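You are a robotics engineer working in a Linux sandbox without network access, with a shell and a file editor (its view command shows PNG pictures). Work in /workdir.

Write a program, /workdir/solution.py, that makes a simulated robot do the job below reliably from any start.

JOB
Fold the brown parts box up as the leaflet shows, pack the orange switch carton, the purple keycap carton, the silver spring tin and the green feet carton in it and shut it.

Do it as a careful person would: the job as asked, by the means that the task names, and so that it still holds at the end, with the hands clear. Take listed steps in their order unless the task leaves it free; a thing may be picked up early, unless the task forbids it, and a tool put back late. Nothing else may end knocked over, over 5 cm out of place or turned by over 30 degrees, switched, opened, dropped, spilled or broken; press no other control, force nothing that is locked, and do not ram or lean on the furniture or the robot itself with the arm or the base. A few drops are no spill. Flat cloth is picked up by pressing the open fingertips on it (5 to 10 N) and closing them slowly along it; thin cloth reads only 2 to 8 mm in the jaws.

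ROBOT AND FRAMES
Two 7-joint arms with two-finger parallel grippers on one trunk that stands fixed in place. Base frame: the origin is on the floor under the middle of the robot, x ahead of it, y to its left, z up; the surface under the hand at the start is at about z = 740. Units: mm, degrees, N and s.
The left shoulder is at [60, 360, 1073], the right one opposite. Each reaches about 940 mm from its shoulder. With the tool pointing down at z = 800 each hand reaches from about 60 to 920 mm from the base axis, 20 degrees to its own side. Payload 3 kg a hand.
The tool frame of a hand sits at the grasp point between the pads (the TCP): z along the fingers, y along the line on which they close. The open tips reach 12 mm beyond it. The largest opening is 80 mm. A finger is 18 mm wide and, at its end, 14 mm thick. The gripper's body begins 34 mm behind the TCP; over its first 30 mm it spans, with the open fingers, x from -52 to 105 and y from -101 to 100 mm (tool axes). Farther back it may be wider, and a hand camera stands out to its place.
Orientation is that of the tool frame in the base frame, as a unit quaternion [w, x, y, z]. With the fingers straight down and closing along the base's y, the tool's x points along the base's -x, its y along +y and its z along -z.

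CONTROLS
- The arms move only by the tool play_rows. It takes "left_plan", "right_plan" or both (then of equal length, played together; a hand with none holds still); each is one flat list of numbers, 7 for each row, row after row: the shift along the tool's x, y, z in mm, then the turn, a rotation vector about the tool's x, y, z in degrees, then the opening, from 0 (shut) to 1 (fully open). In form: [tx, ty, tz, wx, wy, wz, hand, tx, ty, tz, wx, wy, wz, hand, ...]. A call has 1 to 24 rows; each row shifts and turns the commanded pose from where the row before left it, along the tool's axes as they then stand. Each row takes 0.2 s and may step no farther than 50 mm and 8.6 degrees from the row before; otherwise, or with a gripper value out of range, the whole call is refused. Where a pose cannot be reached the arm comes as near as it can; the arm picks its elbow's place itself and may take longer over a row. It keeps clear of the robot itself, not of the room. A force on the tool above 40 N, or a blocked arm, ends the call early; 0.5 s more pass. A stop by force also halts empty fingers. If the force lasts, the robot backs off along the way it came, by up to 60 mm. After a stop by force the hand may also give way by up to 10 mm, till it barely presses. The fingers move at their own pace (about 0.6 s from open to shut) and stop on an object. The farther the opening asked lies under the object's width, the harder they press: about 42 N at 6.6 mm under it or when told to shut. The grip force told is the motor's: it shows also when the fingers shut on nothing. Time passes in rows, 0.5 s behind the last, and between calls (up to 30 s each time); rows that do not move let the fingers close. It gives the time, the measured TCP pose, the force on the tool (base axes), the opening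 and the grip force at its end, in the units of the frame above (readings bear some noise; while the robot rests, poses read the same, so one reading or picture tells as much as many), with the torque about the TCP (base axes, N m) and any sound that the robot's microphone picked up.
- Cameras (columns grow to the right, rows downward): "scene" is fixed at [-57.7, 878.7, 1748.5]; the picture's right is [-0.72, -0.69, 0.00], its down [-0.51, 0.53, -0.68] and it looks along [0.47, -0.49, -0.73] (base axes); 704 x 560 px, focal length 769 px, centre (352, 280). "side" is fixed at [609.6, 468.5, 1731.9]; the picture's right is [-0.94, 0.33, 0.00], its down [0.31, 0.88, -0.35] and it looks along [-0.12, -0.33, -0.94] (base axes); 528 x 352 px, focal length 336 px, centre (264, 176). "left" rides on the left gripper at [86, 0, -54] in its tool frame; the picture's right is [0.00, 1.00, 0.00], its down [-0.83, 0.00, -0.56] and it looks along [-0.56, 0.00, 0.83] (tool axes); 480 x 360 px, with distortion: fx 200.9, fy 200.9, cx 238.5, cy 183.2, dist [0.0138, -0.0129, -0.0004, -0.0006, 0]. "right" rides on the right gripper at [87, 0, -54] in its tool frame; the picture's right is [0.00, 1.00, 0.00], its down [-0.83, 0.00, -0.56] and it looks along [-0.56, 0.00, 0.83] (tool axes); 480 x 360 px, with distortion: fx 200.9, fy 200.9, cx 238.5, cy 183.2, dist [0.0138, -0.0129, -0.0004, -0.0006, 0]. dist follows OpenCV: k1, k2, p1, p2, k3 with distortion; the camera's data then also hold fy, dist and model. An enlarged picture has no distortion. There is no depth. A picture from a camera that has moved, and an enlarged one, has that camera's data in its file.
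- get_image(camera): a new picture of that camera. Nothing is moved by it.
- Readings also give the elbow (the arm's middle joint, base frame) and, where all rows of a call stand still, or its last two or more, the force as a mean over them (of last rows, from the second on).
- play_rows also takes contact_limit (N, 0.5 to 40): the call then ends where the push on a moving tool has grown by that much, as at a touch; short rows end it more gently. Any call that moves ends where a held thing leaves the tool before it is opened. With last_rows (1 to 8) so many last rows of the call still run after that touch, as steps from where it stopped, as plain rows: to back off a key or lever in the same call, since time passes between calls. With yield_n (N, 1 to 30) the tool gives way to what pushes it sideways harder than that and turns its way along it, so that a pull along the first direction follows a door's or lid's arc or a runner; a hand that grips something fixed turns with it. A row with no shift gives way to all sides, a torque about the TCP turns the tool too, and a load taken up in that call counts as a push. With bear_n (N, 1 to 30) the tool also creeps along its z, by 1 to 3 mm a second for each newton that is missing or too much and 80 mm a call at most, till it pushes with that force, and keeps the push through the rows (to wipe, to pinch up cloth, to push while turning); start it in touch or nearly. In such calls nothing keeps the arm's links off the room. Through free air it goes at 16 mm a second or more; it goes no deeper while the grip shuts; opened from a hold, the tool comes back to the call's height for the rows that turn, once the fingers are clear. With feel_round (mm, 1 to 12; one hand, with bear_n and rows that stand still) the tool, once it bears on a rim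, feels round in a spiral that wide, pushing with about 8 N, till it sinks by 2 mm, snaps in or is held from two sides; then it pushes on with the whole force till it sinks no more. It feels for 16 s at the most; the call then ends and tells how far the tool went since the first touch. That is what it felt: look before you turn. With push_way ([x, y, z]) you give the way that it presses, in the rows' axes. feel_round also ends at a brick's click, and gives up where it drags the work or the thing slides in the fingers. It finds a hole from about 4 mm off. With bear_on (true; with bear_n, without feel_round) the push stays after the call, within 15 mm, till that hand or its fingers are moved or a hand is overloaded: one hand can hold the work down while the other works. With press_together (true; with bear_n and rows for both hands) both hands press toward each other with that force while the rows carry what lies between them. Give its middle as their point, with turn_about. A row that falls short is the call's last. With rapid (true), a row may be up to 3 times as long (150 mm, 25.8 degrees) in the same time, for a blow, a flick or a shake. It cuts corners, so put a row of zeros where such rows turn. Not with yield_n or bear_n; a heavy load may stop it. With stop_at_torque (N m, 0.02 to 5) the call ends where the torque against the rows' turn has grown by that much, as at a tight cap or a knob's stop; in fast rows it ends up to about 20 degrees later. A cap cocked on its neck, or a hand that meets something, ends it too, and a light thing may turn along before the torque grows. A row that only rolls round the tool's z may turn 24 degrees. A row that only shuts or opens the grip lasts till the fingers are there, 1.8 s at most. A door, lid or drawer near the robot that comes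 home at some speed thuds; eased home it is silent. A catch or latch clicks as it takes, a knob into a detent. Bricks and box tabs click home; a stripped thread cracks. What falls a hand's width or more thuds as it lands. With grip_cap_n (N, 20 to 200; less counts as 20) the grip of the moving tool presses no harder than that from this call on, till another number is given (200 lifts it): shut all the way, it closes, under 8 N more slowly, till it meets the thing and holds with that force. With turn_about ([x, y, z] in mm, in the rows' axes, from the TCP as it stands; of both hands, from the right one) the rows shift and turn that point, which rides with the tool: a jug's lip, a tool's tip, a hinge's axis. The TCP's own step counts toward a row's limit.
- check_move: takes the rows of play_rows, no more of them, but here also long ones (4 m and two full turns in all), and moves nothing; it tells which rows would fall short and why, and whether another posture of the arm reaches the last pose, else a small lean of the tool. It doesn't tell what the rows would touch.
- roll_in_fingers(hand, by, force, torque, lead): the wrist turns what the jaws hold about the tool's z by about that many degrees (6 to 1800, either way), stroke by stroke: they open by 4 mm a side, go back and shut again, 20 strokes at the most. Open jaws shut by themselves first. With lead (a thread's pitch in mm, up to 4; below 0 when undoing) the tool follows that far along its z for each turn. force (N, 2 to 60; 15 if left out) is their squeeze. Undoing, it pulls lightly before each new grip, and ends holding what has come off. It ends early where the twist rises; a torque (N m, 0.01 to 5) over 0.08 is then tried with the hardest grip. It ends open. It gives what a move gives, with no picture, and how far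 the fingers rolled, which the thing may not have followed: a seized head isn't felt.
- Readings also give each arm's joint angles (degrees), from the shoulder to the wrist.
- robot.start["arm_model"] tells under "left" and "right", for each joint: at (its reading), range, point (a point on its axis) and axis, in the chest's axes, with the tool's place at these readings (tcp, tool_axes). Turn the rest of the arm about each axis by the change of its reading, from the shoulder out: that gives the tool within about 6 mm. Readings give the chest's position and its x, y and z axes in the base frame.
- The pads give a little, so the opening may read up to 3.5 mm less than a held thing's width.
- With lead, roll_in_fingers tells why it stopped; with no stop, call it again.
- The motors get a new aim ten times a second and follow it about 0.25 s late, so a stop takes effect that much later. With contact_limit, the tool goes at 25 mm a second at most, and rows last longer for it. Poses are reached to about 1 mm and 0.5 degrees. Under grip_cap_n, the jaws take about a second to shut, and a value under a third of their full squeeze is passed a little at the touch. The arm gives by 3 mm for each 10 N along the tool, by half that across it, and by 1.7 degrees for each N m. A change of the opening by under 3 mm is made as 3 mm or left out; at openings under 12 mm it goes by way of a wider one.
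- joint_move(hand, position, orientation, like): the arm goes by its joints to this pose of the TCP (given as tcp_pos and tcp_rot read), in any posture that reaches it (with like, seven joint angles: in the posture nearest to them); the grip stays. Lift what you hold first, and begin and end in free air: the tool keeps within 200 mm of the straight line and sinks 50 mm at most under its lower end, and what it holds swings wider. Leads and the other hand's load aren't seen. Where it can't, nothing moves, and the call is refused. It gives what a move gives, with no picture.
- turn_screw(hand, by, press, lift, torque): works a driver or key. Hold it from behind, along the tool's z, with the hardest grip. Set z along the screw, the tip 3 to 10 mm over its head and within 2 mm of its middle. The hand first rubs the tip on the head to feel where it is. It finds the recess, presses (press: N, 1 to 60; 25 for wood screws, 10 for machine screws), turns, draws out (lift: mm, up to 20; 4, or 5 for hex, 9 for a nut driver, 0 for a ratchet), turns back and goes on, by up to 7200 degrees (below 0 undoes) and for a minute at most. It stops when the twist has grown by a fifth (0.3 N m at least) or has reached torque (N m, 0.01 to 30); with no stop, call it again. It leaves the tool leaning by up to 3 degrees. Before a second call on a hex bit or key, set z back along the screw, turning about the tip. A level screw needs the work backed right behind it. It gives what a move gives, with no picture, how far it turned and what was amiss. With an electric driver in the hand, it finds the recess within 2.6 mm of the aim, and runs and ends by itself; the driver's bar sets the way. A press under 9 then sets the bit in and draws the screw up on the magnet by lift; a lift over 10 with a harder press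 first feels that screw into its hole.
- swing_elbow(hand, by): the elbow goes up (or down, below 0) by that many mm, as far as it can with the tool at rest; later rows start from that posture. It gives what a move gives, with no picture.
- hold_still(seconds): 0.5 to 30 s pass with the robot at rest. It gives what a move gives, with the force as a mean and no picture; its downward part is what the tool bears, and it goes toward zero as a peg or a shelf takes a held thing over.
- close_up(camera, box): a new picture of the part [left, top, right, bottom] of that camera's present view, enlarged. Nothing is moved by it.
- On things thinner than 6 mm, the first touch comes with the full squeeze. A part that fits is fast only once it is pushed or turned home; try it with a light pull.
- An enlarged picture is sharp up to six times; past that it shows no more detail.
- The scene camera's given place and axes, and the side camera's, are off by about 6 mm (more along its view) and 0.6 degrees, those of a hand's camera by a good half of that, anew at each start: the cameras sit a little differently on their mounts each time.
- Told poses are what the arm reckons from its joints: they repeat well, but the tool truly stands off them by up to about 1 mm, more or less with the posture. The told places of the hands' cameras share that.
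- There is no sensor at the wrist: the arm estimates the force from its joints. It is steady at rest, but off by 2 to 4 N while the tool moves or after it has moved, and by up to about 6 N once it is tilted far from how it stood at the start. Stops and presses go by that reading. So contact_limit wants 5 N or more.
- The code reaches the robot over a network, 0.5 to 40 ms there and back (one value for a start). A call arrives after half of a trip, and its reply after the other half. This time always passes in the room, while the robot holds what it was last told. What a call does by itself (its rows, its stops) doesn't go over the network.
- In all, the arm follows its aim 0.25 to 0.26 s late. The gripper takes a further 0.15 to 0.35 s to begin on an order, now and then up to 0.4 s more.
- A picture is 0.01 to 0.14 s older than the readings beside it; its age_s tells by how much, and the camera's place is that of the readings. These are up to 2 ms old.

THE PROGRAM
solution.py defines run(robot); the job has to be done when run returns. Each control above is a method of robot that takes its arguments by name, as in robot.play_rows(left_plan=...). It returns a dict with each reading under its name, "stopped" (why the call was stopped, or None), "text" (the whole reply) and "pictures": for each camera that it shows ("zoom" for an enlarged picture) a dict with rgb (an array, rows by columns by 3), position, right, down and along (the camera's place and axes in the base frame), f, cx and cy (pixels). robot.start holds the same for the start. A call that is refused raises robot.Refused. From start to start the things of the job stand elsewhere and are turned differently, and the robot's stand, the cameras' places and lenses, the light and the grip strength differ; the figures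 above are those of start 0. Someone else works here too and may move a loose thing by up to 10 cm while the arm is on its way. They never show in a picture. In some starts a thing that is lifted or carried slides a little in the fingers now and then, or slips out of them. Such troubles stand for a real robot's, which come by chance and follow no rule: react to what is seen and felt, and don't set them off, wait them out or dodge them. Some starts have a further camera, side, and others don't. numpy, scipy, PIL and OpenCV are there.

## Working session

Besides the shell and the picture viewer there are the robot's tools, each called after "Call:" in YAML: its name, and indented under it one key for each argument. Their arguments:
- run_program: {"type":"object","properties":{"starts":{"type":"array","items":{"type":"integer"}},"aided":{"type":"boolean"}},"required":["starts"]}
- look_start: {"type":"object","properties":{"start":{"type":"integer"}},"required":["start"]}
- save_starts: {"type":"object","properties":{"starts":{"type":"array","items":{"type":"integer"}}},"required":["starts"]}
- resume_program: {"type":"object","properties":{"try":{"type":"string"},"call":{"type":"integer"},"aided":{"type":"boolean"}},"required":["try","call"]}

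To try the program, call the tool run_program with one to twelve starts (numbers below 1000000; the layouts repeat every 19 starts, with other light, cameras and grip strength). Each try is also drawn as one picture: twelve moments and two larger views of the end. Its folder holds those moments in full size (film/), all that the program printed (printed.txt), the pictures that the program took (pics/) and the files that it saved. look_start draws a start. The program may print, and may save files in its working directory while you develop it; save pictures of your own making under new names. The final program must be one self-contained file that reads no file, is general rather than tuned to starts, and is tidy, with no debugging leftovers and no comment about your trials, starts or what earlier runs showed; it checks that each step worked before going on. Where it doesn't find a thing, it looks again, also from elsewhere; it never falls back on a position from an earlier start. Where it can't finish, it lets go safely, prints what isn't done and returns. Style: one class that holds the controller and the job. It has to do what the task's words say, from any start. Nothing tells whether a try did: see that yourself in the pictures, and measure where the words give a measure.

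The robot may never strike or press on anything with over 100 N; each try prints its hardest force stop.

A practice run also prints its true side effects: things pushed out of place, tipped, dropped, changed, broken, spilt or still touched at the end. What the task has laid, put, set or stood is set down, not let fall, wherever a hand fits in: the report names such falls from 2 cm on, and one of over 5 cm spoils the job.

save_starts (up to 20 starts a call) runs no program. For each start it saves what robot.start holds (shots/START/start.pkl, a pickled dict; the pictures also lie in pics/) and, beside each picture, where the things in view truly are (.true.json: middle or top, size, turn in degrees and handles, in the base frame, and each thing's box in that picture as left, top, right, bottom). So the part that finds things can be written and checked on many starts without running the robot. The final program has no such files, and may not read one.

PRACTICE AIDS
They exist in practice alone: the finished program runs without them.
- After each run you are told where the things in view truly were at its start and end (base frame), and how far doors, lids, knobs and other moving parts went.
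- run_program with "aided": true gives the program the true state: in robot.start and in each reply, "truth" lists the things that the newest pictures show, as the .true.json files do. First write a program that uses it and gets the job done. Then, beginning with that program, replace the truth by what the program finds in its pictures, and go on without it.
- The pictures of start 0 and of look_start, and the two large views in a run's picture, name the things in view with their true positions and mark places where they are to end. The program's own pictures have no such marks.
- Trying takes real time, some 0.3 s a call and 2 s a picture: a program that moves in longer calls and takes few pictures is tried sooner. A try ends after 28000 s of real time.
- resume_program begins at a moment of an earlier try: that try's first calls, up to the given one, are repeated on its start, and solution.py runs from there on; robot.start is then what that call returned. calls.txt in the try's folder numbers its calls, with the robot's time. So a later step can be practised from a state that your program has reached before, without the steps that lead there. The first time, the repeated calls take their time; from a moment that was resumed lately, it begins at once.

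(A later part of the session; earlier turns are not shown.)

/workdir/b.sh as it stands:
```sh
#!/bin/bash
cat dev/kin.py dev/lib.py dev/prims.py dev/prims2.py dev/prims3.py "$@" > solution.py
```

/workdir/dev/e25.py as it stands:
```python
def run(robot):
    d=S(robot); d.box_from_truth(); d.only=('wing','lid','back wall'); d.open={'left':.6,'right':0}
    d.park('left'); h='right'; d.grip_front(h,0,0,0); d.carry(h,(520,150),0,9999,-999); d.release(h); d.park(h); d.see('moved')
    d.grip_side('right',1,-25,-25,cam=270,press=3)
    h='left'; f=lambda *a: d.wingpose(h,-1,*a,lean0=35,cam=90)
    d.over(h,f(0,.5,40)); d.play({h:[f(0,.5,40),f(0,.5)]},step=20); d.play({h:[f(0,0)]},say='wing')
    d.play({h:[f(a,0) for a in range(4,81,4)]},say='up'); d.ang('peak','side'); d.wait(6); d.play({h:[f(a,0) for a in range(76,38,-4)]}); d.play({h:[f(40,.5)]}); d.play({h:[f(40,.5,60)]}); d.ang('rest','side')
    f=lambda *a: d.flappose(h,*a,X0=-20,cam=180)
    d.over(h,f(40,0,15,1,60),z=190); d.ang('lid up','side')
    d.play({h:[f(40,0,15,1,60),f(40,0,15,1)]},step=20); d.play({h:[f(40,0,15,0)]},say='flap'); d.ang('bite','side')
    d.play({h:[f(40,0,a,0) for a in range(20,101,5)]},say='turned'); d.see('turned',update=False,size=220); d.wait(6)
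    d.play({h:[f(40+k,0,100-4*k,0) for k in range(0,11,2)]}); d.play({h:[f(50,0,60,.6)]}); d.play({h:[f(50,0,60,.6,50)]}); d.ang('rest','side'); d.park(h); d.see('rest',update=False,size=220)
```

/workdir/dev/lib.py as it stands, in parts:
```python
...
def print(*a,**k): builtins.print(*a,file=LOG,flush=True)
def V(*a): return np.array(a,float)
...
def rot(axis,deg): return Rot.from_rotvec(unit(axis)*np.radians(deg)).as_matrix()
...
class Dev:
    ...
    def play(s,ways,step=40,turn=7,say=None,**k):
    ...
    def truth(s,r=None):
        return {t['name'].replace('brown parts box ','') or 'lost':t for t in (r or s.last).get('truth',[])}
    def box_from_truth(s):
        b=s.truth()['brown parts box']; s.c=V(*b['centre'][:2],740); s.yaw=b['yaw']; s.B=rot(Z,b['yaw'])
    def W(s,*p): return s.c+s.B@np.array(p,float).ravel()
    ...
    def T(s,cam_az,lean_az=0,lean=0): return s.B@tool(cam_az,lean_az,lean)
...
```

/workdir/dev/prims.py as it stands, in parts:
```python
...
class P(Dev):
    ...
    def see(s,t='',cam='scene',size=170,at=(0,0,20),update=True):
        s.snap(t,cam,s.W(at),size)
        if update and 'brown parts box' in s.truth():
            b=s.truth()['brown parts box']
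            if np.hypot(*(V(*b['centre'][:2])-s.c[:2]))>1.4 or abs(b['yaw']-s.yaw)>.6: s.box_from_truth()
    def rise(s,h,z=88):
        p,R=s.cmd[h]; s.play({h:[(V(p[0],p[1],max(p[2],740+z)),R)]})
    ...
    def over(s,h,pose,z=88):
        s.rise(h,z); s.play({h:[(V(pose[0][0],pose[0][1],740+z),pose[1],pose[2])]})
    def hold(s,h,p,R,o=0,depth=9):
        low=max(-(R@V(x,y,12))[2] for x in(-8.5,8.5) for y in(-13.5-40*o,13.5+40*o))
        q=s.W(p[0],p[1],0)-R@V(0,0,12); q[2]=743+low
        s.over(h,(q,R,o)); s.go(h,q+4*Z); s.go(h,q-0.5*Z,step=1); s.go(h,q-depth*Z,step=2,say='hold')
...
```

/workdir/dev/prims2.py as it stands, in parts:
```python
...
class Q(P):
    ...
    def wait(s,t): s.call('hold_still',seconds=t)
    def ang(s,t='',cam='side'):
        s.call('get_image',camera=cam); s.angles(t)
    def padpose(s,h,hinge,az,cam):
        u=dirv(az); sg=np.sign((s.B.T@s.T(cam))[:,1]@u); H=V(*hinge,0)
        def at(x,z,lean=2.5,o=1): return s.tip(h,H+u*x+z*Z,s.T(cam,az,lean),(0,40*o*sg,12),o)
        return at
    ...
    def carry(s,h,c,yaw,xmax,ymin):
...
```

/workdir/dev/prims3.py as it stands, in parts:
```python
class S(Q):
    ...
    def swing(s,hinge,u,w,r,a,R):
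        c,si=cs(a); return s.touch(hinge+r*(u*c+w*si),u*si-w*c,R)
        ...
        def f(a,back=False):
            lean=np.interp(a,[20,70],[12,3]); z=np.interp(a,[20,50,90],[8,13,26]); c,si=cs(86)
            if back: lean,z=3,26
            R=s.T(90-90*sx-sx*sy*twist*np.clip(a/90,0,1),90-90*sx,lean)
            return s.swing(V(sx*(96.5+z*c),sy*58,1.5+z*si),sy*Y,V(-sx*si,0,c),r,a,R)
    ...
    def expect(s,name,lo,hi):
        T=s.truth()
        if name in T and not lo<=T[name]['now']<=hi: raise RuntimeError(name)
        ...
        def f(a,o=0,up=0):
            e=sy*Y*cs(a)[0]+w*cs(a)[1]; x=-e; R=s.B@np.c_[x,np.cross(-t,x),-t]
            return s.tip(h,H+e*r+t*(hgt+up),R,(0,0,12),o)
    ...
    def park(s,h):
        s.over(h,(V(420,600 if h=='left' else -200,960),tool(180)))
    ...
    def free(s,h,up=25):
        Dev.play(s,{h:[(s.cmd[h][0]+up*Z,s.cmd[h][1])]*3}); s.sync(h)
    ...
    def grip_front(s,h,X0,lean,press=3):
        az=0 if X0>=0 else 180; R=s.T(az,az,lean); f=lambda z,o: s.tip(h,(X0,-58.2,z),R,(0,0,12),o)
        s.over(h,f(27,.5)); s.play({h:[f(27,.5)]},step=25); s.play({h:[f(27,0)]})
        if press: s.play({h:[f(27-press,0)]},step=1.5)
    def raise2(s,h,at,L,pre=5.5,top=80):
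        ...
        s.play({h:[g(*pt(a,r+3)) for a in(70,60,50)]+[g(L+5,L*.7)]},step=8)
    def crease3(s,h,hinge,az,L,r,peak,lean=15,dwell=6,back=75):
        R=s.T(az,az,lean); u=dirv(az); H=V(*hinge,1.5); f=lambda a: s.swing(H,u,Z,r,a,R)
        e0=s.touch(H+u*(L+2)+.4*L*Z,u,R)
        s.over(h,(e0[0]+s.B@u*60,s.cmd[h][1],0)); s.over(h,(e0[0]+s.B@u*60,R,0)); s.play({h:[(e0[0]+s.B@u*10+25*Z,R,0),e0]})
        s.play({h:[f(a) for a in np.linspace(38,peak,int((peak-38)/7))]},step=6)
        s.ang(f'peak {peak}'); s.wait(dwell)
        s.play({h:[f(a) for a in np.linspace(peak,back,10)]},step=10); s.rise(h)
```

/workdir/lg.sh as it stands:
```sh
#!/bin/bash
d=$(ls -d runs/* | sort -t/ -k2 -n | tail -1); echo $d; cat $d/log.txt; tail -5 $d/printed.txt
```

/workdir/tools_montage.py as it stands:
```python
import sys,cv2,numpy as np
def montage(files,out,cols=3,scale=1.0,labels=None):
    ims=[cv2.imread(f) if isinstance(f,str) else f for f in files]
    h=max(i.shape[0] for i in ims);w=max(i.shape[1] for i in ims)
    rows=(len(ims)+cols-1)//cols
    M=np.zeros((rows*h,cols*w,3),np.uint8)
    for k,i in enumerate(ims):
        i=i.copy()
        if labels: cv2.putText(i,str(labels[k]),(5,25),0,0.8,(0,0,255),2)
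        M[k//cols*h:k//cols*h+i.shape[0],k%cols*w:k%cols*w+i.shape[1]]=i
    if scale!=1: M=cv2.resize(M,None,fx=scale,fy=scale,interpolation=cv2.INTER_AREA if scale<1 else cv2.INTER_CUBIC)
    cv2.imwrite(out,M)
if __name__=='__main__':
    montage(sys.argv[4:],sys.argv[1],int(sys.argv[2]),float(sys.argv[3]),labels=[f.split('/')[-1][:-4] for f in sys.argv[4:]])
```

```bash
cd /workdir; cat dev/e24.py; cat dry.py | head -60
```

```text
def run(robot):
    d=S(robot); d.box_from_truth(); d.only=('wing','lid','back wall'); d.open={'left':.6,'right':1}
    h='right'; d.raise2(h,d.padpose(h,(92,182),0,270),40.5); d.ang('raised'); d.over(h,(d.W(190,182,88),d.cmd[h][1],0))
    d.free('left'); d.hold('left',(-30,170),d.T(180,180,15),.6,depth=10)
    d.crease3(h,(92,186),0,40.5,31,156); d.park(h); d.free('left'); d.rise('left'); d.see('wings')
    d.grip_front('right',65,15)
    h='left'; f=lambda *a: d.wingpose(h,-1,*a)
    d.over(h,f(0,.5,40)); d.play({h:[f(0,.5,40),f(0,.5)]},step=20); d.play({h:[f(0,0)]},say='wing')
    d.play({h:[f(a,0) for a in range(4,66,4)]},say='up'); d.ang('peak',h); d.wait(6); d.play({h:[f(a,0) for a in range(60,38,-4)]}); d.play({h:[f(40,.5)]}); d.play({h:[f(40,.5,50)]}); d.ang('rest',h)
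    d.over(h,(d.W(-40,200,230),d.T(180),.6)); d.see('lid up',update=False,size=220)
    f=lambda *a: d.flappose(h,*a,X0=-45)
    d.play({h:[f(40,0,20,.6,50),f(40,0,20,.6)]},step=20); d.play({h:[f(40,0,20,0)]},say='flap'); d.ang('bite',h)
    d.play({h:[f(a,0,20,0) for a in range(40,90,5)]+[f(89,a,20-a/2,0) for a in range(0,31,5)]},say='fwd'); d.see('fwd',update=False,size=220); d.wait(6)
    d.play({h:[f(89,30-a,5+a/2,0) for a in range(0,13,4)]+[f(a,15,20,0) for a in range(85,39,-5)]}); d.ang('back',h)
    d.play({h:[f(40,10,a,0) for a in range(20,101,5)]},say='turned'); d.see('turned',update=False,size=220); d.wait(6)
    d.play({h:[f(40+k,10+k/2,100-3*k,0) for k in range(0,14,2)]}); d.play({h:[f(52,16,62,.5)]}); d.play({h:[f(52,16,62,.5,50)]}); d.ang('rest',h); d.see('rest',update=False,size=220)
"""dry run of solution.py on a kinematic fake robot: hand-hand gap, lowest body point, reach"""
import sys,pickle,numpy as np,importlib.util,os
from scipy.spatial.transform import Rotation as Rot
from scipy.spatial import cKDTree
sys.path.insert(0,'dev'); import kin
def q2m(q): return Rot.from_quat([q[1],q[2],q[3],q[0]]).as_matrix()
def m2q(R): x,y,z,w=Rot.from_matrix(R).as_quat(); return [w,x,y,z]
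class Fake:
    class Refused(Exception): pass
    def __init__(s,n,box):
        st=pickle.load(open(f'/workdir/shots/{n}/start.pkl','rb')); s.start=st; s.n=0; s.t=0
        st['truth']=[{'name':'brown parts box','centre':[box[0],box[1],741],'yaw':box[2],'tilt':0}]
        s.P={h:np.array(st[h+'_tcp_pos'],float) for h in('left','right')}; s.R={h:q2m(st[h+'_tcp_rot']) for h in s.P}; s.o={h:1 for h in s.P}
        s.q={h:np.array(st[h+'_joint angles']) for h in s.P}; s.arm={h:kin.Arm(kin.ARM[h]) for h in s.P}
    def reply(s):
        r={'stopped':None,'text':'','truth':[],'pictures':s.start['pictures'],'time':s.t}
        for h in s.P:
            p=s.P[h].copy(); low=(kin.handpts(s.o[h])[:-len(kin.BODY)]@s.R[h].T+p)[:,2].min(); p[2]+=max(0,740.3-low)
            r.update({h+'_tcp_pos':p,h+'_tcp_rot':m2q(s.R[h]),h+'_gripper_width':80*s.o[h],h+'_wrist_force':[0,0,0],h+'_joint angles':s.q[h]})
        return r
    def play_rows(s,left_plan=None,right_plan=None,**k):
        s.n+=1; pl={h:np.array(p).reshape(-1,7) for h,p in(('left',left_plan),('right',right_plan)) if p is not None}
        g=999; zb=999; ik=0; wr=999
        for i in range(len(next(iter(pl.values())))):
            s.t+=.2
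            for h,p in pl.items():
                assert np.linalg.norm(p[i,:3])<=50 and np.linalg.norm(p[i,3:6])<=8.6 and 0<=p[i,6]<=1,p[i]
                s.P[h]=s.P[h]+s.R[h]@p[i,:3]; s.R[h]=s.R[h]@Rot.from_rotvec(np.radians(p[i,3:6])).as_matrix(); s.o[h]=p[i,6]
                s.q[h],e=s.arm[h].ik(s.P[h],s.R[h],s.q[h],20); ik=max(ik,e)
            M=s.reply(); H={h:kin.handpts(s.o[h])@s.R[h].T+M[h+'_tcp_pos'] for h in s.P}
            g=min(g,cKDTree(H['left']).query(H['right'],distance_upper_bound=60)[0].min())
            zb=min([zb]+[H[h][-len(kin.BODY):,2].min()-740 for h in pl])
        s.t+=.5
        if g<15 or zb<15 or ik>1: s.log(f'   dry #{s.n} {list(pl)} gap {g:.0f} bodyz {zb:.0f} ik {ik:.0f}')
        return s.reply()
    def joint_move(s,hand,position,orientation,like=None): s.n+=1; s.P[hand]=np.array(position); s.R[hand]=q2m(orientation); return s.reply()
    def hold_still(s,seconds): s.n+=1; s.t+=seconds+.5; return s.reply()
    def get_image(s,**k): s.n+=1; return s.reply()
    close_up=get_image
os.chdir('/workdir/tmp')
sp=importlib.util.spec_from_file_location('sol','/workdir/solution.py'); m=importlib.util.module_from_spec(sp); sp.loader.exec_module(m)
f=Fake(4,[float(v) for v in sys.argv[1:4]] or (554,134,-78)); f.log=m.print; m.run(f)
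print(''.join(l for l in open('log.txt') if 'dry' in l or 'ANG' in l),'time',f.t)
```

```bash
cd /workdir; python3 - <<'E'
s=open('dev/prims3.py').read()
s=s.replace("def crease3(s,h,hinge,az,L,r,peak,lean=15,dwell=6,back=75):\n        R=s.T(az,az,lean);","def crease3(s,h,hinge,az,L,r,peak,lean=15,dwell=6,back=75,cam=None):\n        R=s.T(az if cam is None else cam,az,lean);")
open('dev/prims3.py','w').write(s)
E
cat > dev/e26.py <<'E'
def run(robot):
    d=S(robot); d.box_from_truth(); d.only=('wing','lid','back wall'); d.open={'left':.6,'right':0}
    d.park('left'); d.hold('right',(55,190),d.T(0,0,20),.3,depth=10)
    h='left'; d.raise2(h,d.padpose(h,(-58,223.5),90,180),40.5); d.ang('raised'); d.over(h,(d.W(-100,290,88),d.cmd[h][1],0))
    d.free('right'); d.hold('right',(55,160),d.T(0,0,20),0,depth=10)
    d.crease3(h,(-58,223.5),90,40.5,31,156,cam=180,lean=10); d.park(h); d.free('right'); d.rise('right'); d.see('flap')
E
./b.sh dev/e26.py; python3 dry.py 468 205 -90 | cut -c1-120
```

```text
#12 stroke1 ANG None None None 
#15 top2 ANG None None None 
#18 raised ANG None None None 
#29 peak 156 ANG None None None 
#36 flap ANG None None None 
 time 66.30000000000017
```

Call:
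resume_program:
  try: "044_start4"
  call: 287
  aided: true

```text
start 4: the program ran to its end; ended at 650 s after 37 calls; force stops 0; side effects: none; picture: runs/045_start4/film.png
truly, at the start (base frame, mm): brown parts box middle [554.0, 134.0, 741.0], turned -78.0 degrees; orange switch carton middle [437.0, -211.0, 754.0], turned 50.0 degrees; brown parts box inside top [556.0, 134.0, 743.0], turned -78.0 degrees; purple keycap carton middle [558.0, -193.0, 753.0], turned 43.0 degrees; silver spring tin middle [490.0, -266.0, 753.0], turned 47.0 degrees; green feet carton middle [505.0, -137.0, 753.0], turned 53.0 degrees; teal t-shirt middle [529.0, -536.0, 786.0], its own corners (two of the hem, then the upper outer ends) [[627.0, -579.0, 742.0], [595.0, -560.0, 741.0], [626.0, -496.0, 770.0], [625.0, -510.0, 744.0]], the middle of its top edge [470.0, -515.0, 819.0], 12% lying open; brown parts box left back ear middle [614.0, 270.0, 741.0], turned to 0.0 degrees (shut 90.0, open 0.0); brown parts box left lid wing middle [699.0, 276.0, 741.0], turned to 0.0 degrees (shut 90.0, open 0.0); brown parts box back wall middle [639.0, 151.0, 741.0], turned to -0.0 degrees (shut 90.0, open 0.0); brown parts box lid middle [718.0, 167.0, 741.0], turned to -0.0 degrees (shut 90.0, open 0.0); blue order tray middle [496.0, -204.0, 746.0], turned 47.0 degrees; brown parts box left side middle [530.0, 253.0, 741.0], turned to 0.0 degrees (shut 90.0, open 0.0); brown parts box lid flap middle [793.0, 183.0, 741.0], turned to 0.0 degrees (shut 90.0, open 0.0); brown parts box right lid wing middle [743.0, 60.0, 741.0], turned to 0.0 degrees (shut 90.0, open 0.0); brown parts box right back ear middle [663.0, 33.0, 741.0], turned to 0.0 degrees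 (shut 90.0, open 0.0)
truly, at the end (base frame, mm): brown parts box middle [465.0, 193.0, 742.0], turned -86.0 degrees; orange switch carton middle [437.0, -211.0, 754.0], turned 50.0 degrees; brown parts box inside top [466.0, 193.0, 743.0], turned -86.0 degrees; silver spring tin middle [490.0, -266.0, 753.0], turned 47.0 degrees; green feet carton middle [505.0, -137.0, 753.0], turned 53.0 degrees; brown parts box right lid wing middle [641.0, 113.0, 759.0], turned to 90.4 degrees (shut 90.0, open 0.0); brown parts box lid middle [631.0, 205.0, 742.0], turned to 0.0 degrees (shut 90.0, open 0.0); brown parts box right back ear middle [530.0, 128.0, 767.0], turned to 84.6 degrees (shut 90.0, open 0.0); brown parts box back wall middle [551.0, 199.0, 742.0], turned to -0.1 degrees (shut 90.0, open 0.0); brown parts box lid flap middle [708.0, 210.0, 742.0], turned to 0.4 degrees (shut 90.0, open 0.0); brown parts box left lid wing middle [628.0, 297.0, 759.0], turned to 89.7 degrees (shut 90.0, open 0.0); brown parts box left back ear middle [520.0, 267.0, 767.0], turned to 84.7 degrees (shut 90.0, open 0.0); brown parts box right side middle [471.0, 96.0, 766.0], turned to 88.7 degrees (shut 90.0, open 0.0); brown parts box wall top middle [406.0, 189.0, 791.0], turned to 78.9 degrees (shut 90.0, open 0.0); brown parts box inner wall middle [410.0, 189.0, 768.0], turned to 100.1 degrees (shut 90.0, open 0.0); brown parts box left side middle [458.0, 290.0, 766.0], turned to 88.7 degrees (shut 90.0, open 0.0)
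truly, parts that move: brown parts box left back ear turns from 90 (shut) to 0 (open) degrees: 0 at the start, 0 to 84.8 on the way, 84.7 at the end; brown parts box left lid wing turns from 90 (shut) to 0 (open) degrees: 0 at the start, 0 to 89.8 on the way, 89.7 at the end; brown parts box back wall turns from 90 (shut) to 0 (open) degrees: -0 at the start, -0.1 to -0 on the way, -0.1 at the end; brown parts box lid turns from 90 (shut) to 0 (open) degrees: -0 at the start, -0 to 0.1 on the way, 0 at the end; brown parts box left side turns from 90 (shut) to 0 (open) degrees: 0 at the start, 0 to 88.7 on the way, 88.7 at the end; brown parts box lid flap turns from 90 (shut) to 0 (open) degrees: 0 at the start, 0 to 0.8 on the way, 0.4 at the end; brown parts box right lid wing turns from 90 (shut) to 0 (open) degrees: 0 at the start, 0 to 153.7 on the way, 90.4 at the end; brown parts box right back ear turns from 90 (shut) to 0 (open) degrees: 0 at the start, 0 to 84.7 on the way, 84.6 at the end
```

```bash
cd /workdir; ./lg.sh | cut -c1-150
```

```text
runs/045_start4
#5 hold r p [657.8 146.1 757.3] err [-0.2  0.2 10.1] 0.3 loc [ 58.9 189.8  17.3] Fl [-1.1 -6.  15.2] w 23.8 q [  8  76  46  68 -40  41 -40]
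#9 preload zc=0.8 e=0.8 F 5.1
#10 top1 r=32.0 -2.0
#12 stroke1 ANG [464.0, 192.0, 742.0] -86.0 0 bw=-0 llw=90 lid=0 lf=0 rlw=90
#14 top2 -1.7
#15 top2 ANG [464.0, 192.0, 742.0] -86.0 0 bw=-0 llw=90 lid=0 lf=0 rlw=90
#18 raised ANG [464.0, 192.0, 742.0] -86.0 0 bw=-0 llw=90 lid=0 lf=0 rlw=90
#24 hold r p [629.3 146.5 757.4] err [ 1.3  0.6 10.2] 0.4 loc [ 58.5 161.3  17.4] Fl [ 0.8 -6.7 16. ] w 0.0 q [  6  72  45  77 -42  37 -35]
#29 peak 156 ANG [465.0, 193.0, 742.0] -86.0 0 bw=-0 llw=90 lid=0 lf=0 rlw=90
#37 flap ANG [465.0, 193.0, 742.0] -86.0 0 bw=-0 llw=90 lid=0 lf=0 rlw=90
```

```bash
cd /workdir; ls runs/045_start4/pics | tail -8; tail -42 runs/045_start4/calls.txt | cut -c1-130 | head -20; ls runs/045_start4/film
```

```text
362_side.json
362_side.png
373_side.json
373_side.png
381_scene.json
381_scene.png
382_zoom.json
382_zoom.png
283 576.1 s play_rows
284 577.2 s play_rows
285 578.9 s play_rows
286 578.9 s get_image
287 578.9 s close_up
288 582.2 s play_rows
289 586.4 s play_rows
290 587.5 s play_rows
291 589.0 s play_rows
292 590.5 s play_rows
293 594.2 s play_rows
294 595.3 s play_rows
295 597.2 s play_rows
296 600.3 s play_rows
297 604.2 s play_rows
298 606.9 s play_rows
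299 606.9 s get_image
300 612.2 s play_rows
301 612.9 s play_rows
302 612.9 s get_image
00_516s.png
01_544s.png
02_544s.png
03_573s.png
04_573s.png
05_604s.png
06_604s.png
07_642s.png
08_642s.png
09_650s.png
10_650s.png
11_650s.png
```

```bash
cd /workdir; ls runs/045_start4/pics | tail -22 | grep png; python3 - <<'E'
import json,glob
from PIL import Image
fs=sorted(glob.glob('runs/045_start4/pics/*side.png'))[-5:-1]
ims=[Image.open(f) for f in fs]
print(fs)
E
python3 tools_montage.py tmp/m.png 2 0.7 runs/045_start4/film/05_604s.png runs/045_start4/pics/382_zoom.png
```

```text
343_zoom.png
356_side.png
359_side.png
362_side.png
373_side.png
381_scene.png
382_zoom.png
['runs/045_start4/pics/356_side.png', 'runs/045_start4/pics/359_side.png', 'runs/045_start4/pics/362_side.png']
```

View /workdir/tmp/m.png

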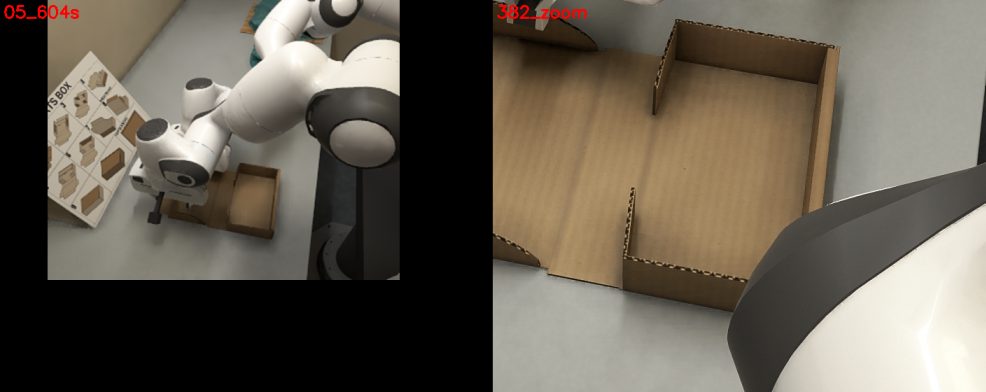

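```bash
cd /workdir; cat > dev/e26.py <<'E'
def run(robot):
    d=S(robot); d.box_from_truth(); d.only=('wing','lid','back wall'); d.open={'left':.6,'right':0}
    d.park('left'); d.ang('parked'); d.hold('right',(42,190),d.T(0,0,14),.3,depth=10); d.ang('held')
    h='left'; d.raise2(h,d.padpose(h,(-62,223.5),90,180),40.5); d.ang('raised'); d.expect('lid flap',20,90); d.over(h,(d.W(-100,290,88),d.cmd[h][1],0))
    d.free('right'); d.hold('right',(42,160),d.T(0,0,14),0,depth=10)
    d.crease3(h,(-62,223.5),90,40.5,31,156,cam=180,lean=10); d.park(h); d.free('right'); d.rise('right'); d.see('flap')
E
./b.sh dev/e26.py; python3 dry.py 468 205 -90 | grep dry| cut -c1-120
```

```text
(no output)
```

Call:
resume_program:
  try: "044_start4"
  call: 287
  aided: true

```text
start 4: the program crashed; ended at 618 s after 20 calls; force stops 0; side effects: parts box lid is still touched; picture: runs/046_start4/film.png
truly, at the start (base frame, mm): brown parts box middle [554.0, 134.0, 741.0], turned -78.0 degrees; orange switch carton middle [437.0, -211.0, 754.0], turned 50.0 degrees; brown parts box inside top [556.0, 134.0, 743.0], turned -78.0 degrees; purple keycap carton middle [558.0, -193.0, 753.0], turned 43.0 degrees; silver spring tin middle [490.0, -266.0, 753.0], turned 47.0 degrees; green feet carton middle [505.0, -137.0, 753.0], turned 53.0 degrees; teal t-shirt middle [529.0, -536.0, 786.0], its own corners (two of the hem, then the upper outer ends) [[627.0, -579.0, 742.0], [595.0, -560.0, 741.0], [626.0, -496.0, 770.0], [625.0, -510.0, 744.0]], the middle of its top edge [470.0, -515.0, 819.0], 12% lying open; brown parts box left back ear middle [614.0, 270.0, 741.0], turned to 0.0 degrees (shut 90.0, open 0.0); brown parts box left lid wing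 middle [699.0, 276.0, 741.0], turned to 0.0 degrees (shut 90.0, open 0.0); brown parts box back wall middle [639.0, 151.0, 741.0], turned to -0.0 degrees (shut 90.0, open 0.0); brown parts box lid middle [718.0, 167.0, 741.0], turned to -0.0 degrees (shut 90.0, open 0.0); blue order tray middle [496.0, -204.0, 746.0], turned 47.0 degrees; brown parts box left side middle [530.0, 253.0, 741.0], turned to 0.0 degrees (shut 90.0, open 0.0); brown parts box lid flap middle [793.0, 183.0, 741.0], turned to 0.0 degrees (shut 90.0, open 0.0); brown parts box right lid wing middle [743.0, 60.0, 741.0], turned to 0.0 degrees (shut 90.0, open 0.0); brown parts box right back ear middle [663.0, 33.0, 741.0], turned to 0.0 degrees (shut 90.0, open 0.0)
truly, at the end (base frame, mm): brown parts box middle [464.0, 195.0, 742.0], turned -87.0 degrees; orange switch carton middle [437.0, -211.0, 754.0], turned 50.0 degrees; brown parts box inside top [466.0, 195.0, 743.0], turned -87.0 degrees; purple keycap carton middle [558.0, -193.0, 753.0], turned 43.0 degrees; silver spring tin middle [490.0, -266.0, 753.0], turned 47.0 degrees; green feet carton middle [505.0, -137.0, 753.0], turned 53.0 degrees; brown parts box right lid wing middle [639.0, 113.0, 759.0], turned to 90.4 degrees (shut 90.0, open 0.0); brown parts box lid middle [631.0, 205.0, 741.0], turned to 0.0 degrees (shut 90.0, open 0.0); brown parts box lid flap middle [707.0, 209.0, 741.0], turned to 0.1 degrees (shut 90.0, open 0.0); brown parts box left lid wing middle [628.0, 297.0, 759.0], turned to 89.7 degrees (shut 90.0, open 0.0); brown parts box back wall middle [550.0, 200.0, 742.0], turned to -0.1 degrees (shut 90.0, open 0.0); brown parts box right back ear middle [529.0, 129.0, 767.0], turned to 84.6 degrees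 (shut 90.0, open 0.0); brown parts box left back ear middle [521.0, 268.0, 767.0], turned to 84.8 degrees (shut 90.0, open 0.0); brown parts box right side middle [470.0, 98.0, 766.0], turned to 88.7 degrees (shut 90.0, open 0.0); brown parts box left side middle [458.0, 292.0, 766.0], turned to 88.7 degrees (shut 90.0, open 0.0); brown parts box inner wall middle [409.0, 192.0, 768.0], turned to 100.1 degrees (shut 90.0, open 0.0)
truly, parts that move: brown parts box left back ear turns from 90 (shut) to 0 (open) degrees: 0 at the start, 0 to 84.8 on the way, 84.8 at the end; brown parts box left lid wing turns from 90 (shut) to 0 (open) degrees: 0 at the start, 0 to 89.7 on the way, 89.7 at the end; brown parts box back wall turns from 90 (shut) to 0 (open) degrees: -0 at the start, -0.1 to -0 on the way, -0.1 at the end; brown parts box lid turns from 90 (shut) to 0 (open) degrees: -0 at the start, -0 to 0.1 on the way, 0 at the end; brown parts box left side turns from 90 (shut) to 0 (open) degrees: 0 at the start, 0 to 88.7 on the way, 88.7 at the end; brown parts box lid flap turns from 90 (shut) to 0 (open) degrees: 0 at the start, 0 to 0.4 on the way, 0.1 at the end; brown parts box right lid wing turns from 90 (shut) to 0 (open) degrees: 0 at the start, 0 to 90.5 on the way, 90.4 at the end; brown parts box right back ear turns from 90 (shut) to 0 (open) degrees: 0 at the start, 0 to 84.7 on the way, 84.6 at the end
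Traceback (most recent call last):
  File "solution.py", line 399, in run
    h='left'; d.raise2(h,d.padpose(h,(-62,223.5),90,180),40.5); d.ang('raised'); d.expect('lid flap',20,90); d.over(h,(d.W(-100,290,88),d.cmd[h][1],0))
                                                                                 ~~~~~~~~^^^^^^^^^^^^^^^^^^
  File "solution.py", line 318, in expect
    if name in T and not lo<=T[name]['now']<=hi: raise RuntimeError(name)
                                                 ^^^^^^^^^^^^^^^^^^^^^^^^
RuntimeError: lid flap
```

```bash
cd /workdir; ./lg.sh | cut -c1-150
```

```text
runs/046_start4
#2 parked ANG [468.0, 205.0, 742.0] -90.0 0 llw=90
#6 hold r p [657.5 160.5 757.1] err [-0.5  0.4 10.4] 0.3 loc [ 44.5 189.5  17.1] Fl [ 0.5 -5.2 14.4] w 23.8 q [ 13  78  45  60 -43  49 -38]
#7 held ANG [468.0, 205.0, 742.0] -90.0 0 bw=-0 llw=90 lid=0 lf=0 rlw=90
#11 preload zc=0.6 e=1.3 F 5.4
#12 top1 r=32.0 -0.5
#14 stroke1 ANG [464.0, 195.0, 742.0] -87.0 0 bw=-0 llw=90 lid=0 lf=0 rlw=90
#16 top2 -0.9
#17 top2 ANG [464.0, 195.0, 742.0] -87.0 0 bw=-0 llw=90 lid=0 lf=0 rlw=90
#20 raised ANG [464.0, 195.0, 742.0] -87.0 0 bw=-0 llw=90 lid=0 lf=0 rlw=90
                                                                                 ~~~~~~~~^^^^^^^^^^^^^^^^^^
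  File "solution.py", line 318, in expect
    if name in T and not lo<=T[name]['now']<=hi: raise RuntimeError(name)
                                                 ^^^^^^^^^^^^^^^^^^^^^^^^
RuntimeError: lid flap
```

```bash
cd /workdir
sed -i 's/lean0=35,cam=90/lean0=35,cam=270/' dev/e25.py; ./b.sh dev/e25.py; python3 dry.py 468 205 -90 | grep dry| cut -c1-120
```

```text
   dry #20 ['left'] gap 31 bodyz 50 ik 48
```

Call:
resume_program:
  try: "044_start4"
  call: 287
  aided: true

```text
start 4: the program crashed; ended at 623 s after 21 calls; force stops 0; side effects: parts box left dust is still touched; parts box right side is still touched; picture: runs/047_start4/film.png
truly, at the start (base frame, mm): brown parts box middle [554.0, 134.0, 741.0], turned -78.0 degrees; orange switch carton middle [437.0, -211.0, 754.0], turned 50.0 degrees; brown parts box inside top [556.0, 134.0, 743.0], turned -78.0 degrees; purple keycap carton middle [558.0, -193.0, 753.0], turned 43.0 degrees; silver spring tin middle [490.0, -266.0, 753.0], turned 47.0 degrees; green feet carton middle [505.0, -137.0, 753.0], turned 53.0 degrees; teal t-shirt middle [529.0, -536.0, 786.0], its own corners (two of the hem, then the upper outer ends) [[627.0, -579.0, 742.0], [595.0, -560.0, 741.0], [626.0, -496.0, 770.0], [625.0, -510.0, 744.0]], the middle of its top edge [470.0, -515.0, 819.0], 12% lying open; brown parts box left back ear middle [614.0, 270.0, 741.0], turned to 0.0 degrees (shut 90.0, open 0.0); brown parts box left lid wing middle [699.0, 276.0, 741.0], turned to 0.0 degrees (shut 90.0, open 0.0); brown parts box back wall middle [639.0, 151.0, 741.0], turned to -0.0 degrees (shut 90.0, open 0.0); brown parts box lid middle [718.0, 167.0, 741.0], turned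 to -0.0 degrees (shut 90.0, open 0.0); blue order tray middle [496.0, -204.0, 746.0], turned 47.0 degrees; brown parts box left side middle [530.0, 253.0, 741.0], turned to 0.0 degrees (shut 90.0, open 0.0); brown parts box lid flap middle [793.0, 183.0, 741.0], turned to 0.0 degrees (shut 90.0, open 0.0); brown parts box right lid wing middle [743.0, 60.0, 741.0], turned to 0.0 degrees (shut 90.0, open 0.0); brown parts box right back ear middle [663.0, 33.0, 741.0], turned to 0.0 degrees (shut 90.0, open 0.0)
truly, at the end (base frame, mm): brown parts box middle [516.0, 147.0, 745.0], turned 2.0 degrees; orange switch carton middle [437.0, -211.0, 754.0], turned 50.0 degrees; brown parts box inside top [516.0, 148.0, 747.0], turned 2.0 degrees; purple keycap carton middle [558.0, -193.0, 753.0], turned 43.0 degrees; silver spring tin middle [490.0, -266.0, 753.0], turned 47.0 degrees; green feet carton middle [505.0, -137.0, 753.0], turned 53.0 degrees; brown parts box left lid wing middle [424.0, 252.0, 847.0], turned to 87.6 degrees (shut 90.0, open 0.0); brown parts box right side middle [613.0, 149.0, 766.0], turned to 90.0 degrees (shut 90.0, open 0.0); brown parts box right front ear middle [586.0, 90.0, 767.0], turned to 89.6 degrees (shut 90.0, open 0.0); brown parts box right back ear middle [584.0, 208.0, 767.0], turned to 87.2 degrees (shut 90.0, open 0.0); brown parts box lid middle [515.0, 269.0, 831.0], turned to 6.2 degrees (shut 90.0, open 0.0); brown parts box inner wall middle [519.0, 92.0, 771.0], turned to 101.7 degrees (shut 90.0, open 0.0); brown parts box wall top middle [520.0, 88.0, 795.0], turned to 77.3 degrees (shut 90.0, open 0.0); brown parts box front wall middle [519.0, 85.0, 770.0], turned to 89.6 degrees (shut 90.0, open 0.0); brown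 parts box left back ear middle [446.0, 204.0, 773.0], turned to 86.1 degrees (shut 90.0, open 0.0); brown parts box lid flap middle [517.0, 310.0, 896.0], turned to 0.2 degrees (shut 90.0, open 0.0)
truly, parts that move: brown parts box left back ear turns from 90 (shut) to 0 (open) degrees: 0 at the start, 0 to 86.1 on the way, 86.1 at the end; brown parts box left lid wing turns from 90 (shut) to 0 (open) degrees: 0 at the start, 0 to 89.7 on the way, 87.6 at the end; brown parts box back wall turns from 90 (shut) to 0 (open) degrees: -0 at the start, -0.3 to 0.1 on the way, -0 at the end; brown parts box lid turns from 90 (shut) to 0 (open) degrees: -0 at the start, -0.1 to 6.2 on the way, 6.2 at the end; brown parts box left side turns from 90 (shut) to 0 (open) degrees: 0 at the start, 0 to 88.7 on the way, 88.7 at the end; brown parts box lid flap turns from 90 (shut) to 0 (open) degrees: 0 at the start, 0 to 0.2 on the way, 0.2 at the end; brown parts box right lid wing turns from 90 (shut) to 0 (open) degrees: 0 at the start, 0 to 90.5 on the way, 90.5 at the end; brown parts box right back ear turns from 90 (shut) to 0 (open) degrees: 0 at the start, 0 to 87.2 on the way, 87.2 at the end
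Traceback (most recent call last):
  File "solution.py", line 402, in run
    d.play({h:[f(a,0) for a in range(4,81,4)]},say='up'); d.ang('peak','side'); d.wait(6); d.play({h:[f(a,0) for a in range(76,38,-4)]}); d.play({h:[f(40,.5)]}); d.play({h:[f(40,.5,60)]}); d.ang('rest','side')
    ~~~~~~^^^^^^^^^^^^^^^^^^^^^^^^^^^^^^^^^^^^^^^^^^^^^^
  File "solution.py", line 168, in play
    r=super().play(ways,**k)
  File "solution.py", line 101, in play
    if 'out of reach' in key: print('   SHORT',key[:5],r[key]); raise RuntimeError('short')
                                                                ^^^^^^^^^^^^^^^^^^^^^^^^^^^
RuntimeError: short
```

```bash
cd /workdir; ./lg.sh | cut -c1-150
```

```text
runs/047_start4
#13 moved ANG [517.0, 150.0, 742.0] 0.0 0 llw=90 lid=0 lf=0
#20 wing l p [424.6 335.7 770.7] err [-0.4 -1.4  0.6] 0.4 loc [-92.4 185.7  30.7] Fl [-1.3  0.3 -0.4] w 2.7 q [ 15  20 -19 149  74  43  18]
   SHORT left  row 15 (row 15: the arm would meet the other arm; short by 6.0 mm and 2.0 degrees)
    r=super().play(ways,**k)
  File "solution.py", line 101, in play
    if 'out of reach' in key: print('   SHORT',key[:5],r[key]); raise RuntimeError('short')
                                                                ^^^^^^^^^^^^^^^^^^^^^^^^^^^
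RuntimeError: short
```

```bash
cd /workdir
cat >> dev/prims3.py <<'E'
    def tilted(s,th,up):
        H=s.W(0,-63,0); Q=rot(s.B@X,th); return lambda p,R=np.eye(3): (H+Q@(p-H)+up*Z,Q@R)
    def bite(s,hinge,a,o,up=0,cam=180,r=18):
        R=s.T(cam,90,90-a); return (hinge-R[:,2]*(r+up+12),R,o)
E
cat > dev/e27.py <<'E'
def run(robot):
    d=S(robot); d.box_from_truth(); d.only=('wing','lid','back wall'); d.open={'left':.6,'right':0}
    d.park('left'); h='right'; d.grip_front(h,0,0,0); d.carry(h,(520,140),0,9999,-999); d.see('moved',update=False)
    g=d.cmd[h]; G=lambda t: d.tilted(50*t,75*min(1,1.3*t))
    d.play({h:[(*G(t)(*g),0) for t in np.linspace(0,1,12)[1:]]},step=20); d.wait(1); d.ang('tilted')
    T=d.truth(); hp=G(1)(d.W(0,223.5,1.5))[0]; print('flap',T['lid flap']['centre'],'rigid',G(1)(d.W(0,243,1.5))[0])
    k='left'; sag=V(*T['lid flap']['centre'])-G(1)(d.W(0,243,1.5))[0]; print(sag); hp=hp+sag*.85; a0=42
    d.over(k,d.bite(hp,a0,1,70),z=330); d.play({k:[d.bite(hp,a0,1,70),d.bite(hp,a0,1)]},step=20); d.play({k:[d.bite(hp,a0,0)]},say='bite'); d.see('bite',update=False,size=260,at=(0,80,150))
    ts=np.linspace(1,0,16)[1:]
    d.play({h:[(*G(t)(*g),0) for t in ts],k:[d.bite(G(t)(d.W(0,221.5,1.5+6*(1-t)))[0]+sag*.85*t,90+(a0-90)*t,0) for t in ts]},step=48,turn=8.3,say='down'); d.ang('down')
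    hp=d.W(0,222.5,4); d.play({k:[d.bite(hp,a,0) for a in range(95,116,5)]},say='turned'); d.wait(3); d.ang('turned')
    d.play({k:[d.bite(hp,a,0) for a in range(110,69,-5)]}); d.play({k:[d.bite(hp,70,.4)]}); d.play({k:[d.bite(hp,70,.4,50)]}); d.ang('rest')
    R=d.T(90,90,12); f=lambda a: d.swing(V(0,223.5,1.5),Y,Z,31,a,R)
    d.over(k,f(35)); d.play({k:[f(35)]}); d.play({k:[f(a) for a in np.linspace(42,162,18)]},step=6,say='crease'); d.ang('peak'); d.wait(6)
    d.play({k:[f(a) for a in np.linspace(160,85,10)]},step=10); d.rise(k); d.park(k); d.see('rest',update=False,size=220,at=(0,80,0))
E
./b.sh dev/e27.py; python3 - <<'E'
s=open('dry.py').read()
s=s.replace("'truth':[],","'truth':[{'name':'brown parts box lid flap','centre':[520,285,1030]}],")
open('dry.py','w').write(s)
E
python3 dry.py 468 205 -90 | grep dry| cut -c1-120
```

```text
(no output)
```

Call:
resume_program:
  try: "044_start4"
  call: 287
  aided: true

```text
start 4: the program crashed; ended at 600 s after 12 calls; force stops 0; side effects: parts box front is still touched; parts box inner is still touched; picture: runs/048_start4/film.png
truly, at the start (base frame, mm): brown parts box middle [554.0, 134.0, 741.0], turned -78.0 degrees; orange switch carton middle [437.0, -211.0, 754.0], turned 50.0 degrees; brown parts box inside top [556.0, 134.0, 743.0], turned -78.0 degrees; purple keycap carton middle [558.0, -193.0, 753.0], turned 43.0 degrees; silver spring tin middle [490.0, -266.0, 753.0], turned 47.0 degrees; green feet carton middle [505.0, -137.0, 753.0], turned 53.0 degrees; teal t-shirt middle [529.0, -536.0, 786.0], its own corners (two of the hem, then the upper outer ends) [[627.0, -579.0, 742.0], [595.0, -560.0, 741.0], [626.0, -496.0, 770.0], [625.0, -510.0, 744.0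]], the middle of its top edge [470.0, -515.0, 819.0], 12% lying open; brown parts box left back ear middle [614.0, 270.0, 741.0], turned to 0.0 degrees (shut 90.0, open 0.0); brown parts box left lid wing middle [699.0, 276.0, 741.0], turned to 0.0 degrees (shut 90.0, open 0.0); brown parts box back wall middle [639.0, 151.0, 741.0], turned to -0.0 degrees (shut 90.0, open 0.0); brown parts box lid middle [718.0, 167.0, 741.0], turned to -0.0 degrees (shut 90.0, open 0.0); blue order tray middle [496.0, -204.0, 746.0], turned 47.0 degrees; brown parts box left side middle [530.0, 253.0, 741.0], turned to 0.0 degrees (shut 90.0, open 0.0); brown parts box lid flap middle [793.0, 183.0, 741.0], turned to 0.0 degrees (shut 90.0, open 0.0); brown parts box right lid wing middle [743.0, 60.0, 741.0], turned to 0.0 degrees (shut 90.0, open 0.0); brown parts box right back ear middle [663.0, 33.0, 741.0], turned to 0.0 degrees (shut 90.0, open 0.0)
truly, at the end (base frame, mm): brown parts box middle [519.0, 119.0, 863.0], turned 0.0 degrees; orange switch carton middle [437.0, -211.0, 754.0], turned 50.0 degrees; brown parts box inside top [519.0, 119.0, 866.0], turned 0.0 degrees; purple keycap carton middle [558.0, -193.0, 753.0], turned 43.0 degrees; silver spring tin middle [490.0, -266.0, 753.0], turned 47.0 degrees; green feet carton middle [505.0, -137.0, 753.0], turned 53.0 degrees; brown parts box wall top middle [519.0, 43.0, 851.0], turned to 77.9 degrees (shut 90.0, open 0.0); brown parts box inner wall middle [519.0, 63.0, 839.0], turned to 102.5 degrees (shut 90.0, open 0.0); brown parts box front wall middle [519.0, 60.0, 833.0], turned to 89.7 degrees (shut 90.0, open 0.0); brown parts box right front ear middle [586.0, 61.0, 835.0], turned to 89.6 degrees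 (shut 90.0, open 0.0); brown parts box left front ear middle [451.0, 62.0, 836.0], turned to 89.6 degrees (shut 90.0, open 0.0); brown parts box right side middle [616.0, 100.0, 879.0], turned to 88.7 degrees (shut 90.0, open 0.0); brown parts box left side middle [422.0, 100.0, 880.0], turned to 88.7 degrees (shut 90.0, open 0.0); brown parts box right back ear middle [589.0, 139.0, 926.0], turned to 84.6 degrees (shut 90.0, open 0.0); brown parts box left back ear middle [450.0, 139.0, 926.0], turned to 84.8 degrees (shut 90.0, open 0.0); brown parts box back wall middle [519.0, 175.0, 929.0], turned to -1.2 degrees (shut 90.0, open 0.0)
truly, parts that move: brown parts box left back ear turns from 90 (shut) to 0 (open) degrees: 0 at the start, 0 to 84.8 on the way, 84.8 at the end; brown parts box left lid wing turns from 90 (shut) to 0 (open) degrees: 0 at the start, 0 to 89.7 on the way, 89.7 at the end; brown parts box back wall turns from 90 (shut) to 0 (open) degrees: -0 at the start, -1.2 to 0.1 on the way, -1.2 at the end; brown parts box lid turns from 90 (shut) to 0 (open) degrees: -0 at the start, -0 to 0.4 on the way, 0 at the end; brown parts box left side turns from 90 (shut) to 0 (open) degrees: 0 at the start, 0 to 88.7 on the way, 88.7 at the end; brown parts box lid flap turns from 90 (shut) to 0 (open) degrees: 0 at the start, 0 to 0.2 on the way, 0.2 at the end; brown parts box right lid wing turns from 90 (shut) to 0 (open) degrees: 0 at the start, 0 to 90.5 on the way, 90.5 at the end; brown parts box right back ear turns from 90 (shut) to 0 (open) degrees: 0 at the start, 0 to 84.7 on the way, 84.6 at the end
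Traceback (most recent call last):
  File "solution.py", line 405, in run
    T=d.truth(); hp=G(1)(d.W(0,223.5,1.5))[0]; print('flap',T['lid flap']['centre'],'rigid',G(1)(d.W(0,243,1.5))[0])
                                                            ~^^^^^^^^^^^^
KeyError: 'lid flap'
```

```bash
cd /workdir; ./lg.sh | cut -c1-150
```

```text
runs/048_start4
#9 moved ANG [519.0, 140.0, 742.0] 0.0 0 bw=0
#12 tilted ANG [519.0, 119.0, 863.0] 0.0 49 bw=-1
  File "solution.py", line 405, in run
    T=d.truth(); hp=G(1)(d.W(0,223.5,1.5))[0]; print('flap',T['lid flap']['centre'],'rigid',G(1)(d.W(0,243,1.5))[0])
                                                            ~^^^^^^^^^^^^
KeyError: 'lid flap'
```

```bash
cd /workdir; python3 - <<'E'
s=open('dev/e27.py').read()
s=s.replace("T=d.truth(); hp=G(1)(d.W(0,223.5,1.5))[0]; print('flap',T['lid flap']['centre'],'rigid',G(1)(d.W(0,243,1.5))[0])","hp=G(1)(d.W(0,223.5,1.5))[0]")
s=s.replace("sag=V(*T['lid flap']['centre'])-G(1)(d.W(0,243,1.5))[0]; print(sag); hp=hp+sag*.85; a0=42","sag=G(1)(d.W(0,223.5,-8.5))[0]-hp; hp=hp+sag*.85; a0=47")
open('dev/e27.py','w').write(s)
E
./b.sh dev/e27.py; python3 dry.py 468 205 -90 | grep dry| cut -c1-120
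```

```text
(no output)
```

Call:
resume_program:
  try: "044_start4"
  call: 287
  aided: true

```text
start 4: the program crashed; ended at 629 s after 28 calls; force stops 1, the hardest at 43 N; side effects: parts box front is still touched; parts box inner is still touched; parts box flap is still touched; picture: runs/049_start4/film.png
truly, at the start (base frame, mm): brown parts box middle [554.0, 134.0, 741.0], turned -78.0 degrees; orange switch carton middle [437.0, -211.0, 754.0], turned 50.0 degrees; brown parts box inside top [556.0, 134.0, 743.0], turned -78.0 degrees; purple keycap carton middle [558.0, -193.0, 753.0], turned 43.0 degrees; silver spring tin middle [490.0, -266.0, 753.0], turned 47.0 degrees; green feet carton middle [505.0, -137.0, 753.0], turned 53.0 degrees; teal t-shirt middle [529.0, -536.0, 786.0], its own corners (two of the hem, then the upper outer ends) [[627.0, -579.0, 742.0], [595.0, -560.0, 741.0], [626.0, -496.0, 770.0], [625.0, -510.0, 744.0]], the middle of its top edge [470.0, -515.0, 819.0], 12% lying open; brown parts box left back ear middle [614.0, 270.0, 741.0], turned to 0.0 degrees (shut 90.0, open 0.0); brown parts box left lid wing middle [699.0, 276.0, 741.0], turned to 0.0 degrees (shut 90.0, open 0.0); brown parts box back wall middle [639.0, 151.0, 741.0], turned to -0.0 degrees (shut 90.0, open 0.0); brown parts box lid middle [718.0, 167.0, 741.0], turned to -0.0 degrees (shut 90.0, open 0.0); blue order tray middle [496.0, -204.0, 746.0], turned 47.0 degrees; brown parts box left side middle [530.0, 253.0, 741.0], turned to 0.0 degrees (shut 90.0, open 0.0); brown parts box lid flap middle [793.0, 183.0, 741.0], turned to 0.0 degrees (shut 90.0, open 0.0); brown parts box right lid wing middle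 [743.0, 60.0, 741.0], turned to 0.0 degrees (shut 90.0, open 0.0); brown parts box right back ear middle [663.0, 33.0, 741.0], turned to 0.0 degrees (shut 90.0, open 0.0)
truly, at the end (base frame, mm): brown parts box middle [521.0, 125.0, 742.0], turned 1.0 degrees; orange switch carton middle [437.0, -211.0, 754.0], turned 50.0 degrees; brown parts box inside top [521.0, 127.0, 743.0], turned 1.0 degrees; purple keycap carton middle [558.0, -193.0, 753.0], turned 43.0 degrees; silver spring tin middle [490.0, -266.0, 753.0], turned 47.0 degrees; green feet carton middle [505.0, -137.0, 753.0], turned 53.0 degrees; brown parts box wall top middle [522.0, 67.0, 792.0], turned to 75.4 degrees (shut 90.0, open 0.0); brown parts box inner wall middle [522.0, 70.0, 768.0], turned to 104.8 degrees (shut 90.0, open 0.0); brown parts box front wall middle [522.0, 64.0, 767.0], turned to 90.5 degrees (shut 90.0, open 0.0); brown parts box lid flap middle [517.0, 348.0, 790.0], turned to 68.5 degrees (shut 90.0, open 0.0); brown parts box right front ear middle [590.0, 68.0, 767.0], turned to 90.0 degrees (shut 90.0, open 0.0); brown parts box lid middle [518.0, 291.0, 757.0], turned to 10.1 degrees (shut 90.0, open 0.0); brown parts box right lid wing middle [610.0, 291.0, 775.0], turned to 90.3 degrees (shut 90.0, open 0.0); brown parts box right side middle [618.0, 127.0, 766.0], turned to 88.6 degrees (shut 90.0, open 0.0); brown parts box left side middle [424.0, 124.0, 766.0], turned to 88.6 degrees (shut 90.0, open 0.0); brown parts box left lid wing middle [426.0, 288.0, 775.0], turned to 89.6 degrees (shut 90.0, open 0.0)
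truly, parts that move: brown parts box left back ear turns from 90 (shut) to 0 (open) degrees: 0 at the start, 0 to 84.8 on the way, 84.7 at the end; brown parts box left lid wing turns from 90 (shut) to 0 (open) degrees: 0 at the start, 0 to 89.7 on the way, 89.6 at the end; brown parts box back wall turns from 90 (shut) to 0 (open) degrees: -0 at the start, -1.2 to -0 on the way, -1.2 at the end; brown parts box lid turns from 90 (shut) to 0 (open) degrees: -0 at the start, -0.2 to 10.1 on the way, 10.1 at the end; brown parts box left side turns from 90 (shut) to 0 (open) degrees: 0 at the start, 0 to 88.7 on the way, 88.6 at the end; brown parts box lid flap turns from 90 (shut) to 0 (open) degrees: 0 at the start, -0.7 to 112.9 on the way, 68.5 at the end; brown parts box right lid wing turns from 90 (shut) to 0 (open) degrees: 0 at the start, 0 to 90.5 on the way, 90.3 at the end; brown parts box right back ear turns from 90 (shut) to 0 (open) degrees: 0 at the start, 0 to 84.7 on the way, 84.6 at the end
Traceback (most recent call last):
  File "solution.py", line 413, in run
    d.over(k,f(35)); d.play({k:[f(35)]}); d.play({k:[f(a) for a in np.linspace(42,162,18)]},step=6,say='crease'); d.ang('peak'); d.wait(6)
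                                          ~~~~~~^^^^^^^^^^^^^^^^^^^^^^^^^^^^^^^^^^^^^^^^^^^^^^^^^^^^^^^^^^^^^^^^
  File "solution.py", line 168, in play
    r=super().play(ways,**k)
  File "solution.py", line 110, in play
    if r['stopped']: raise RuntimeError('stopped')
                     ^^^^^^^^^^^^^^^^^^^^^^^^^^^^^
RuntimeError: stopped
```

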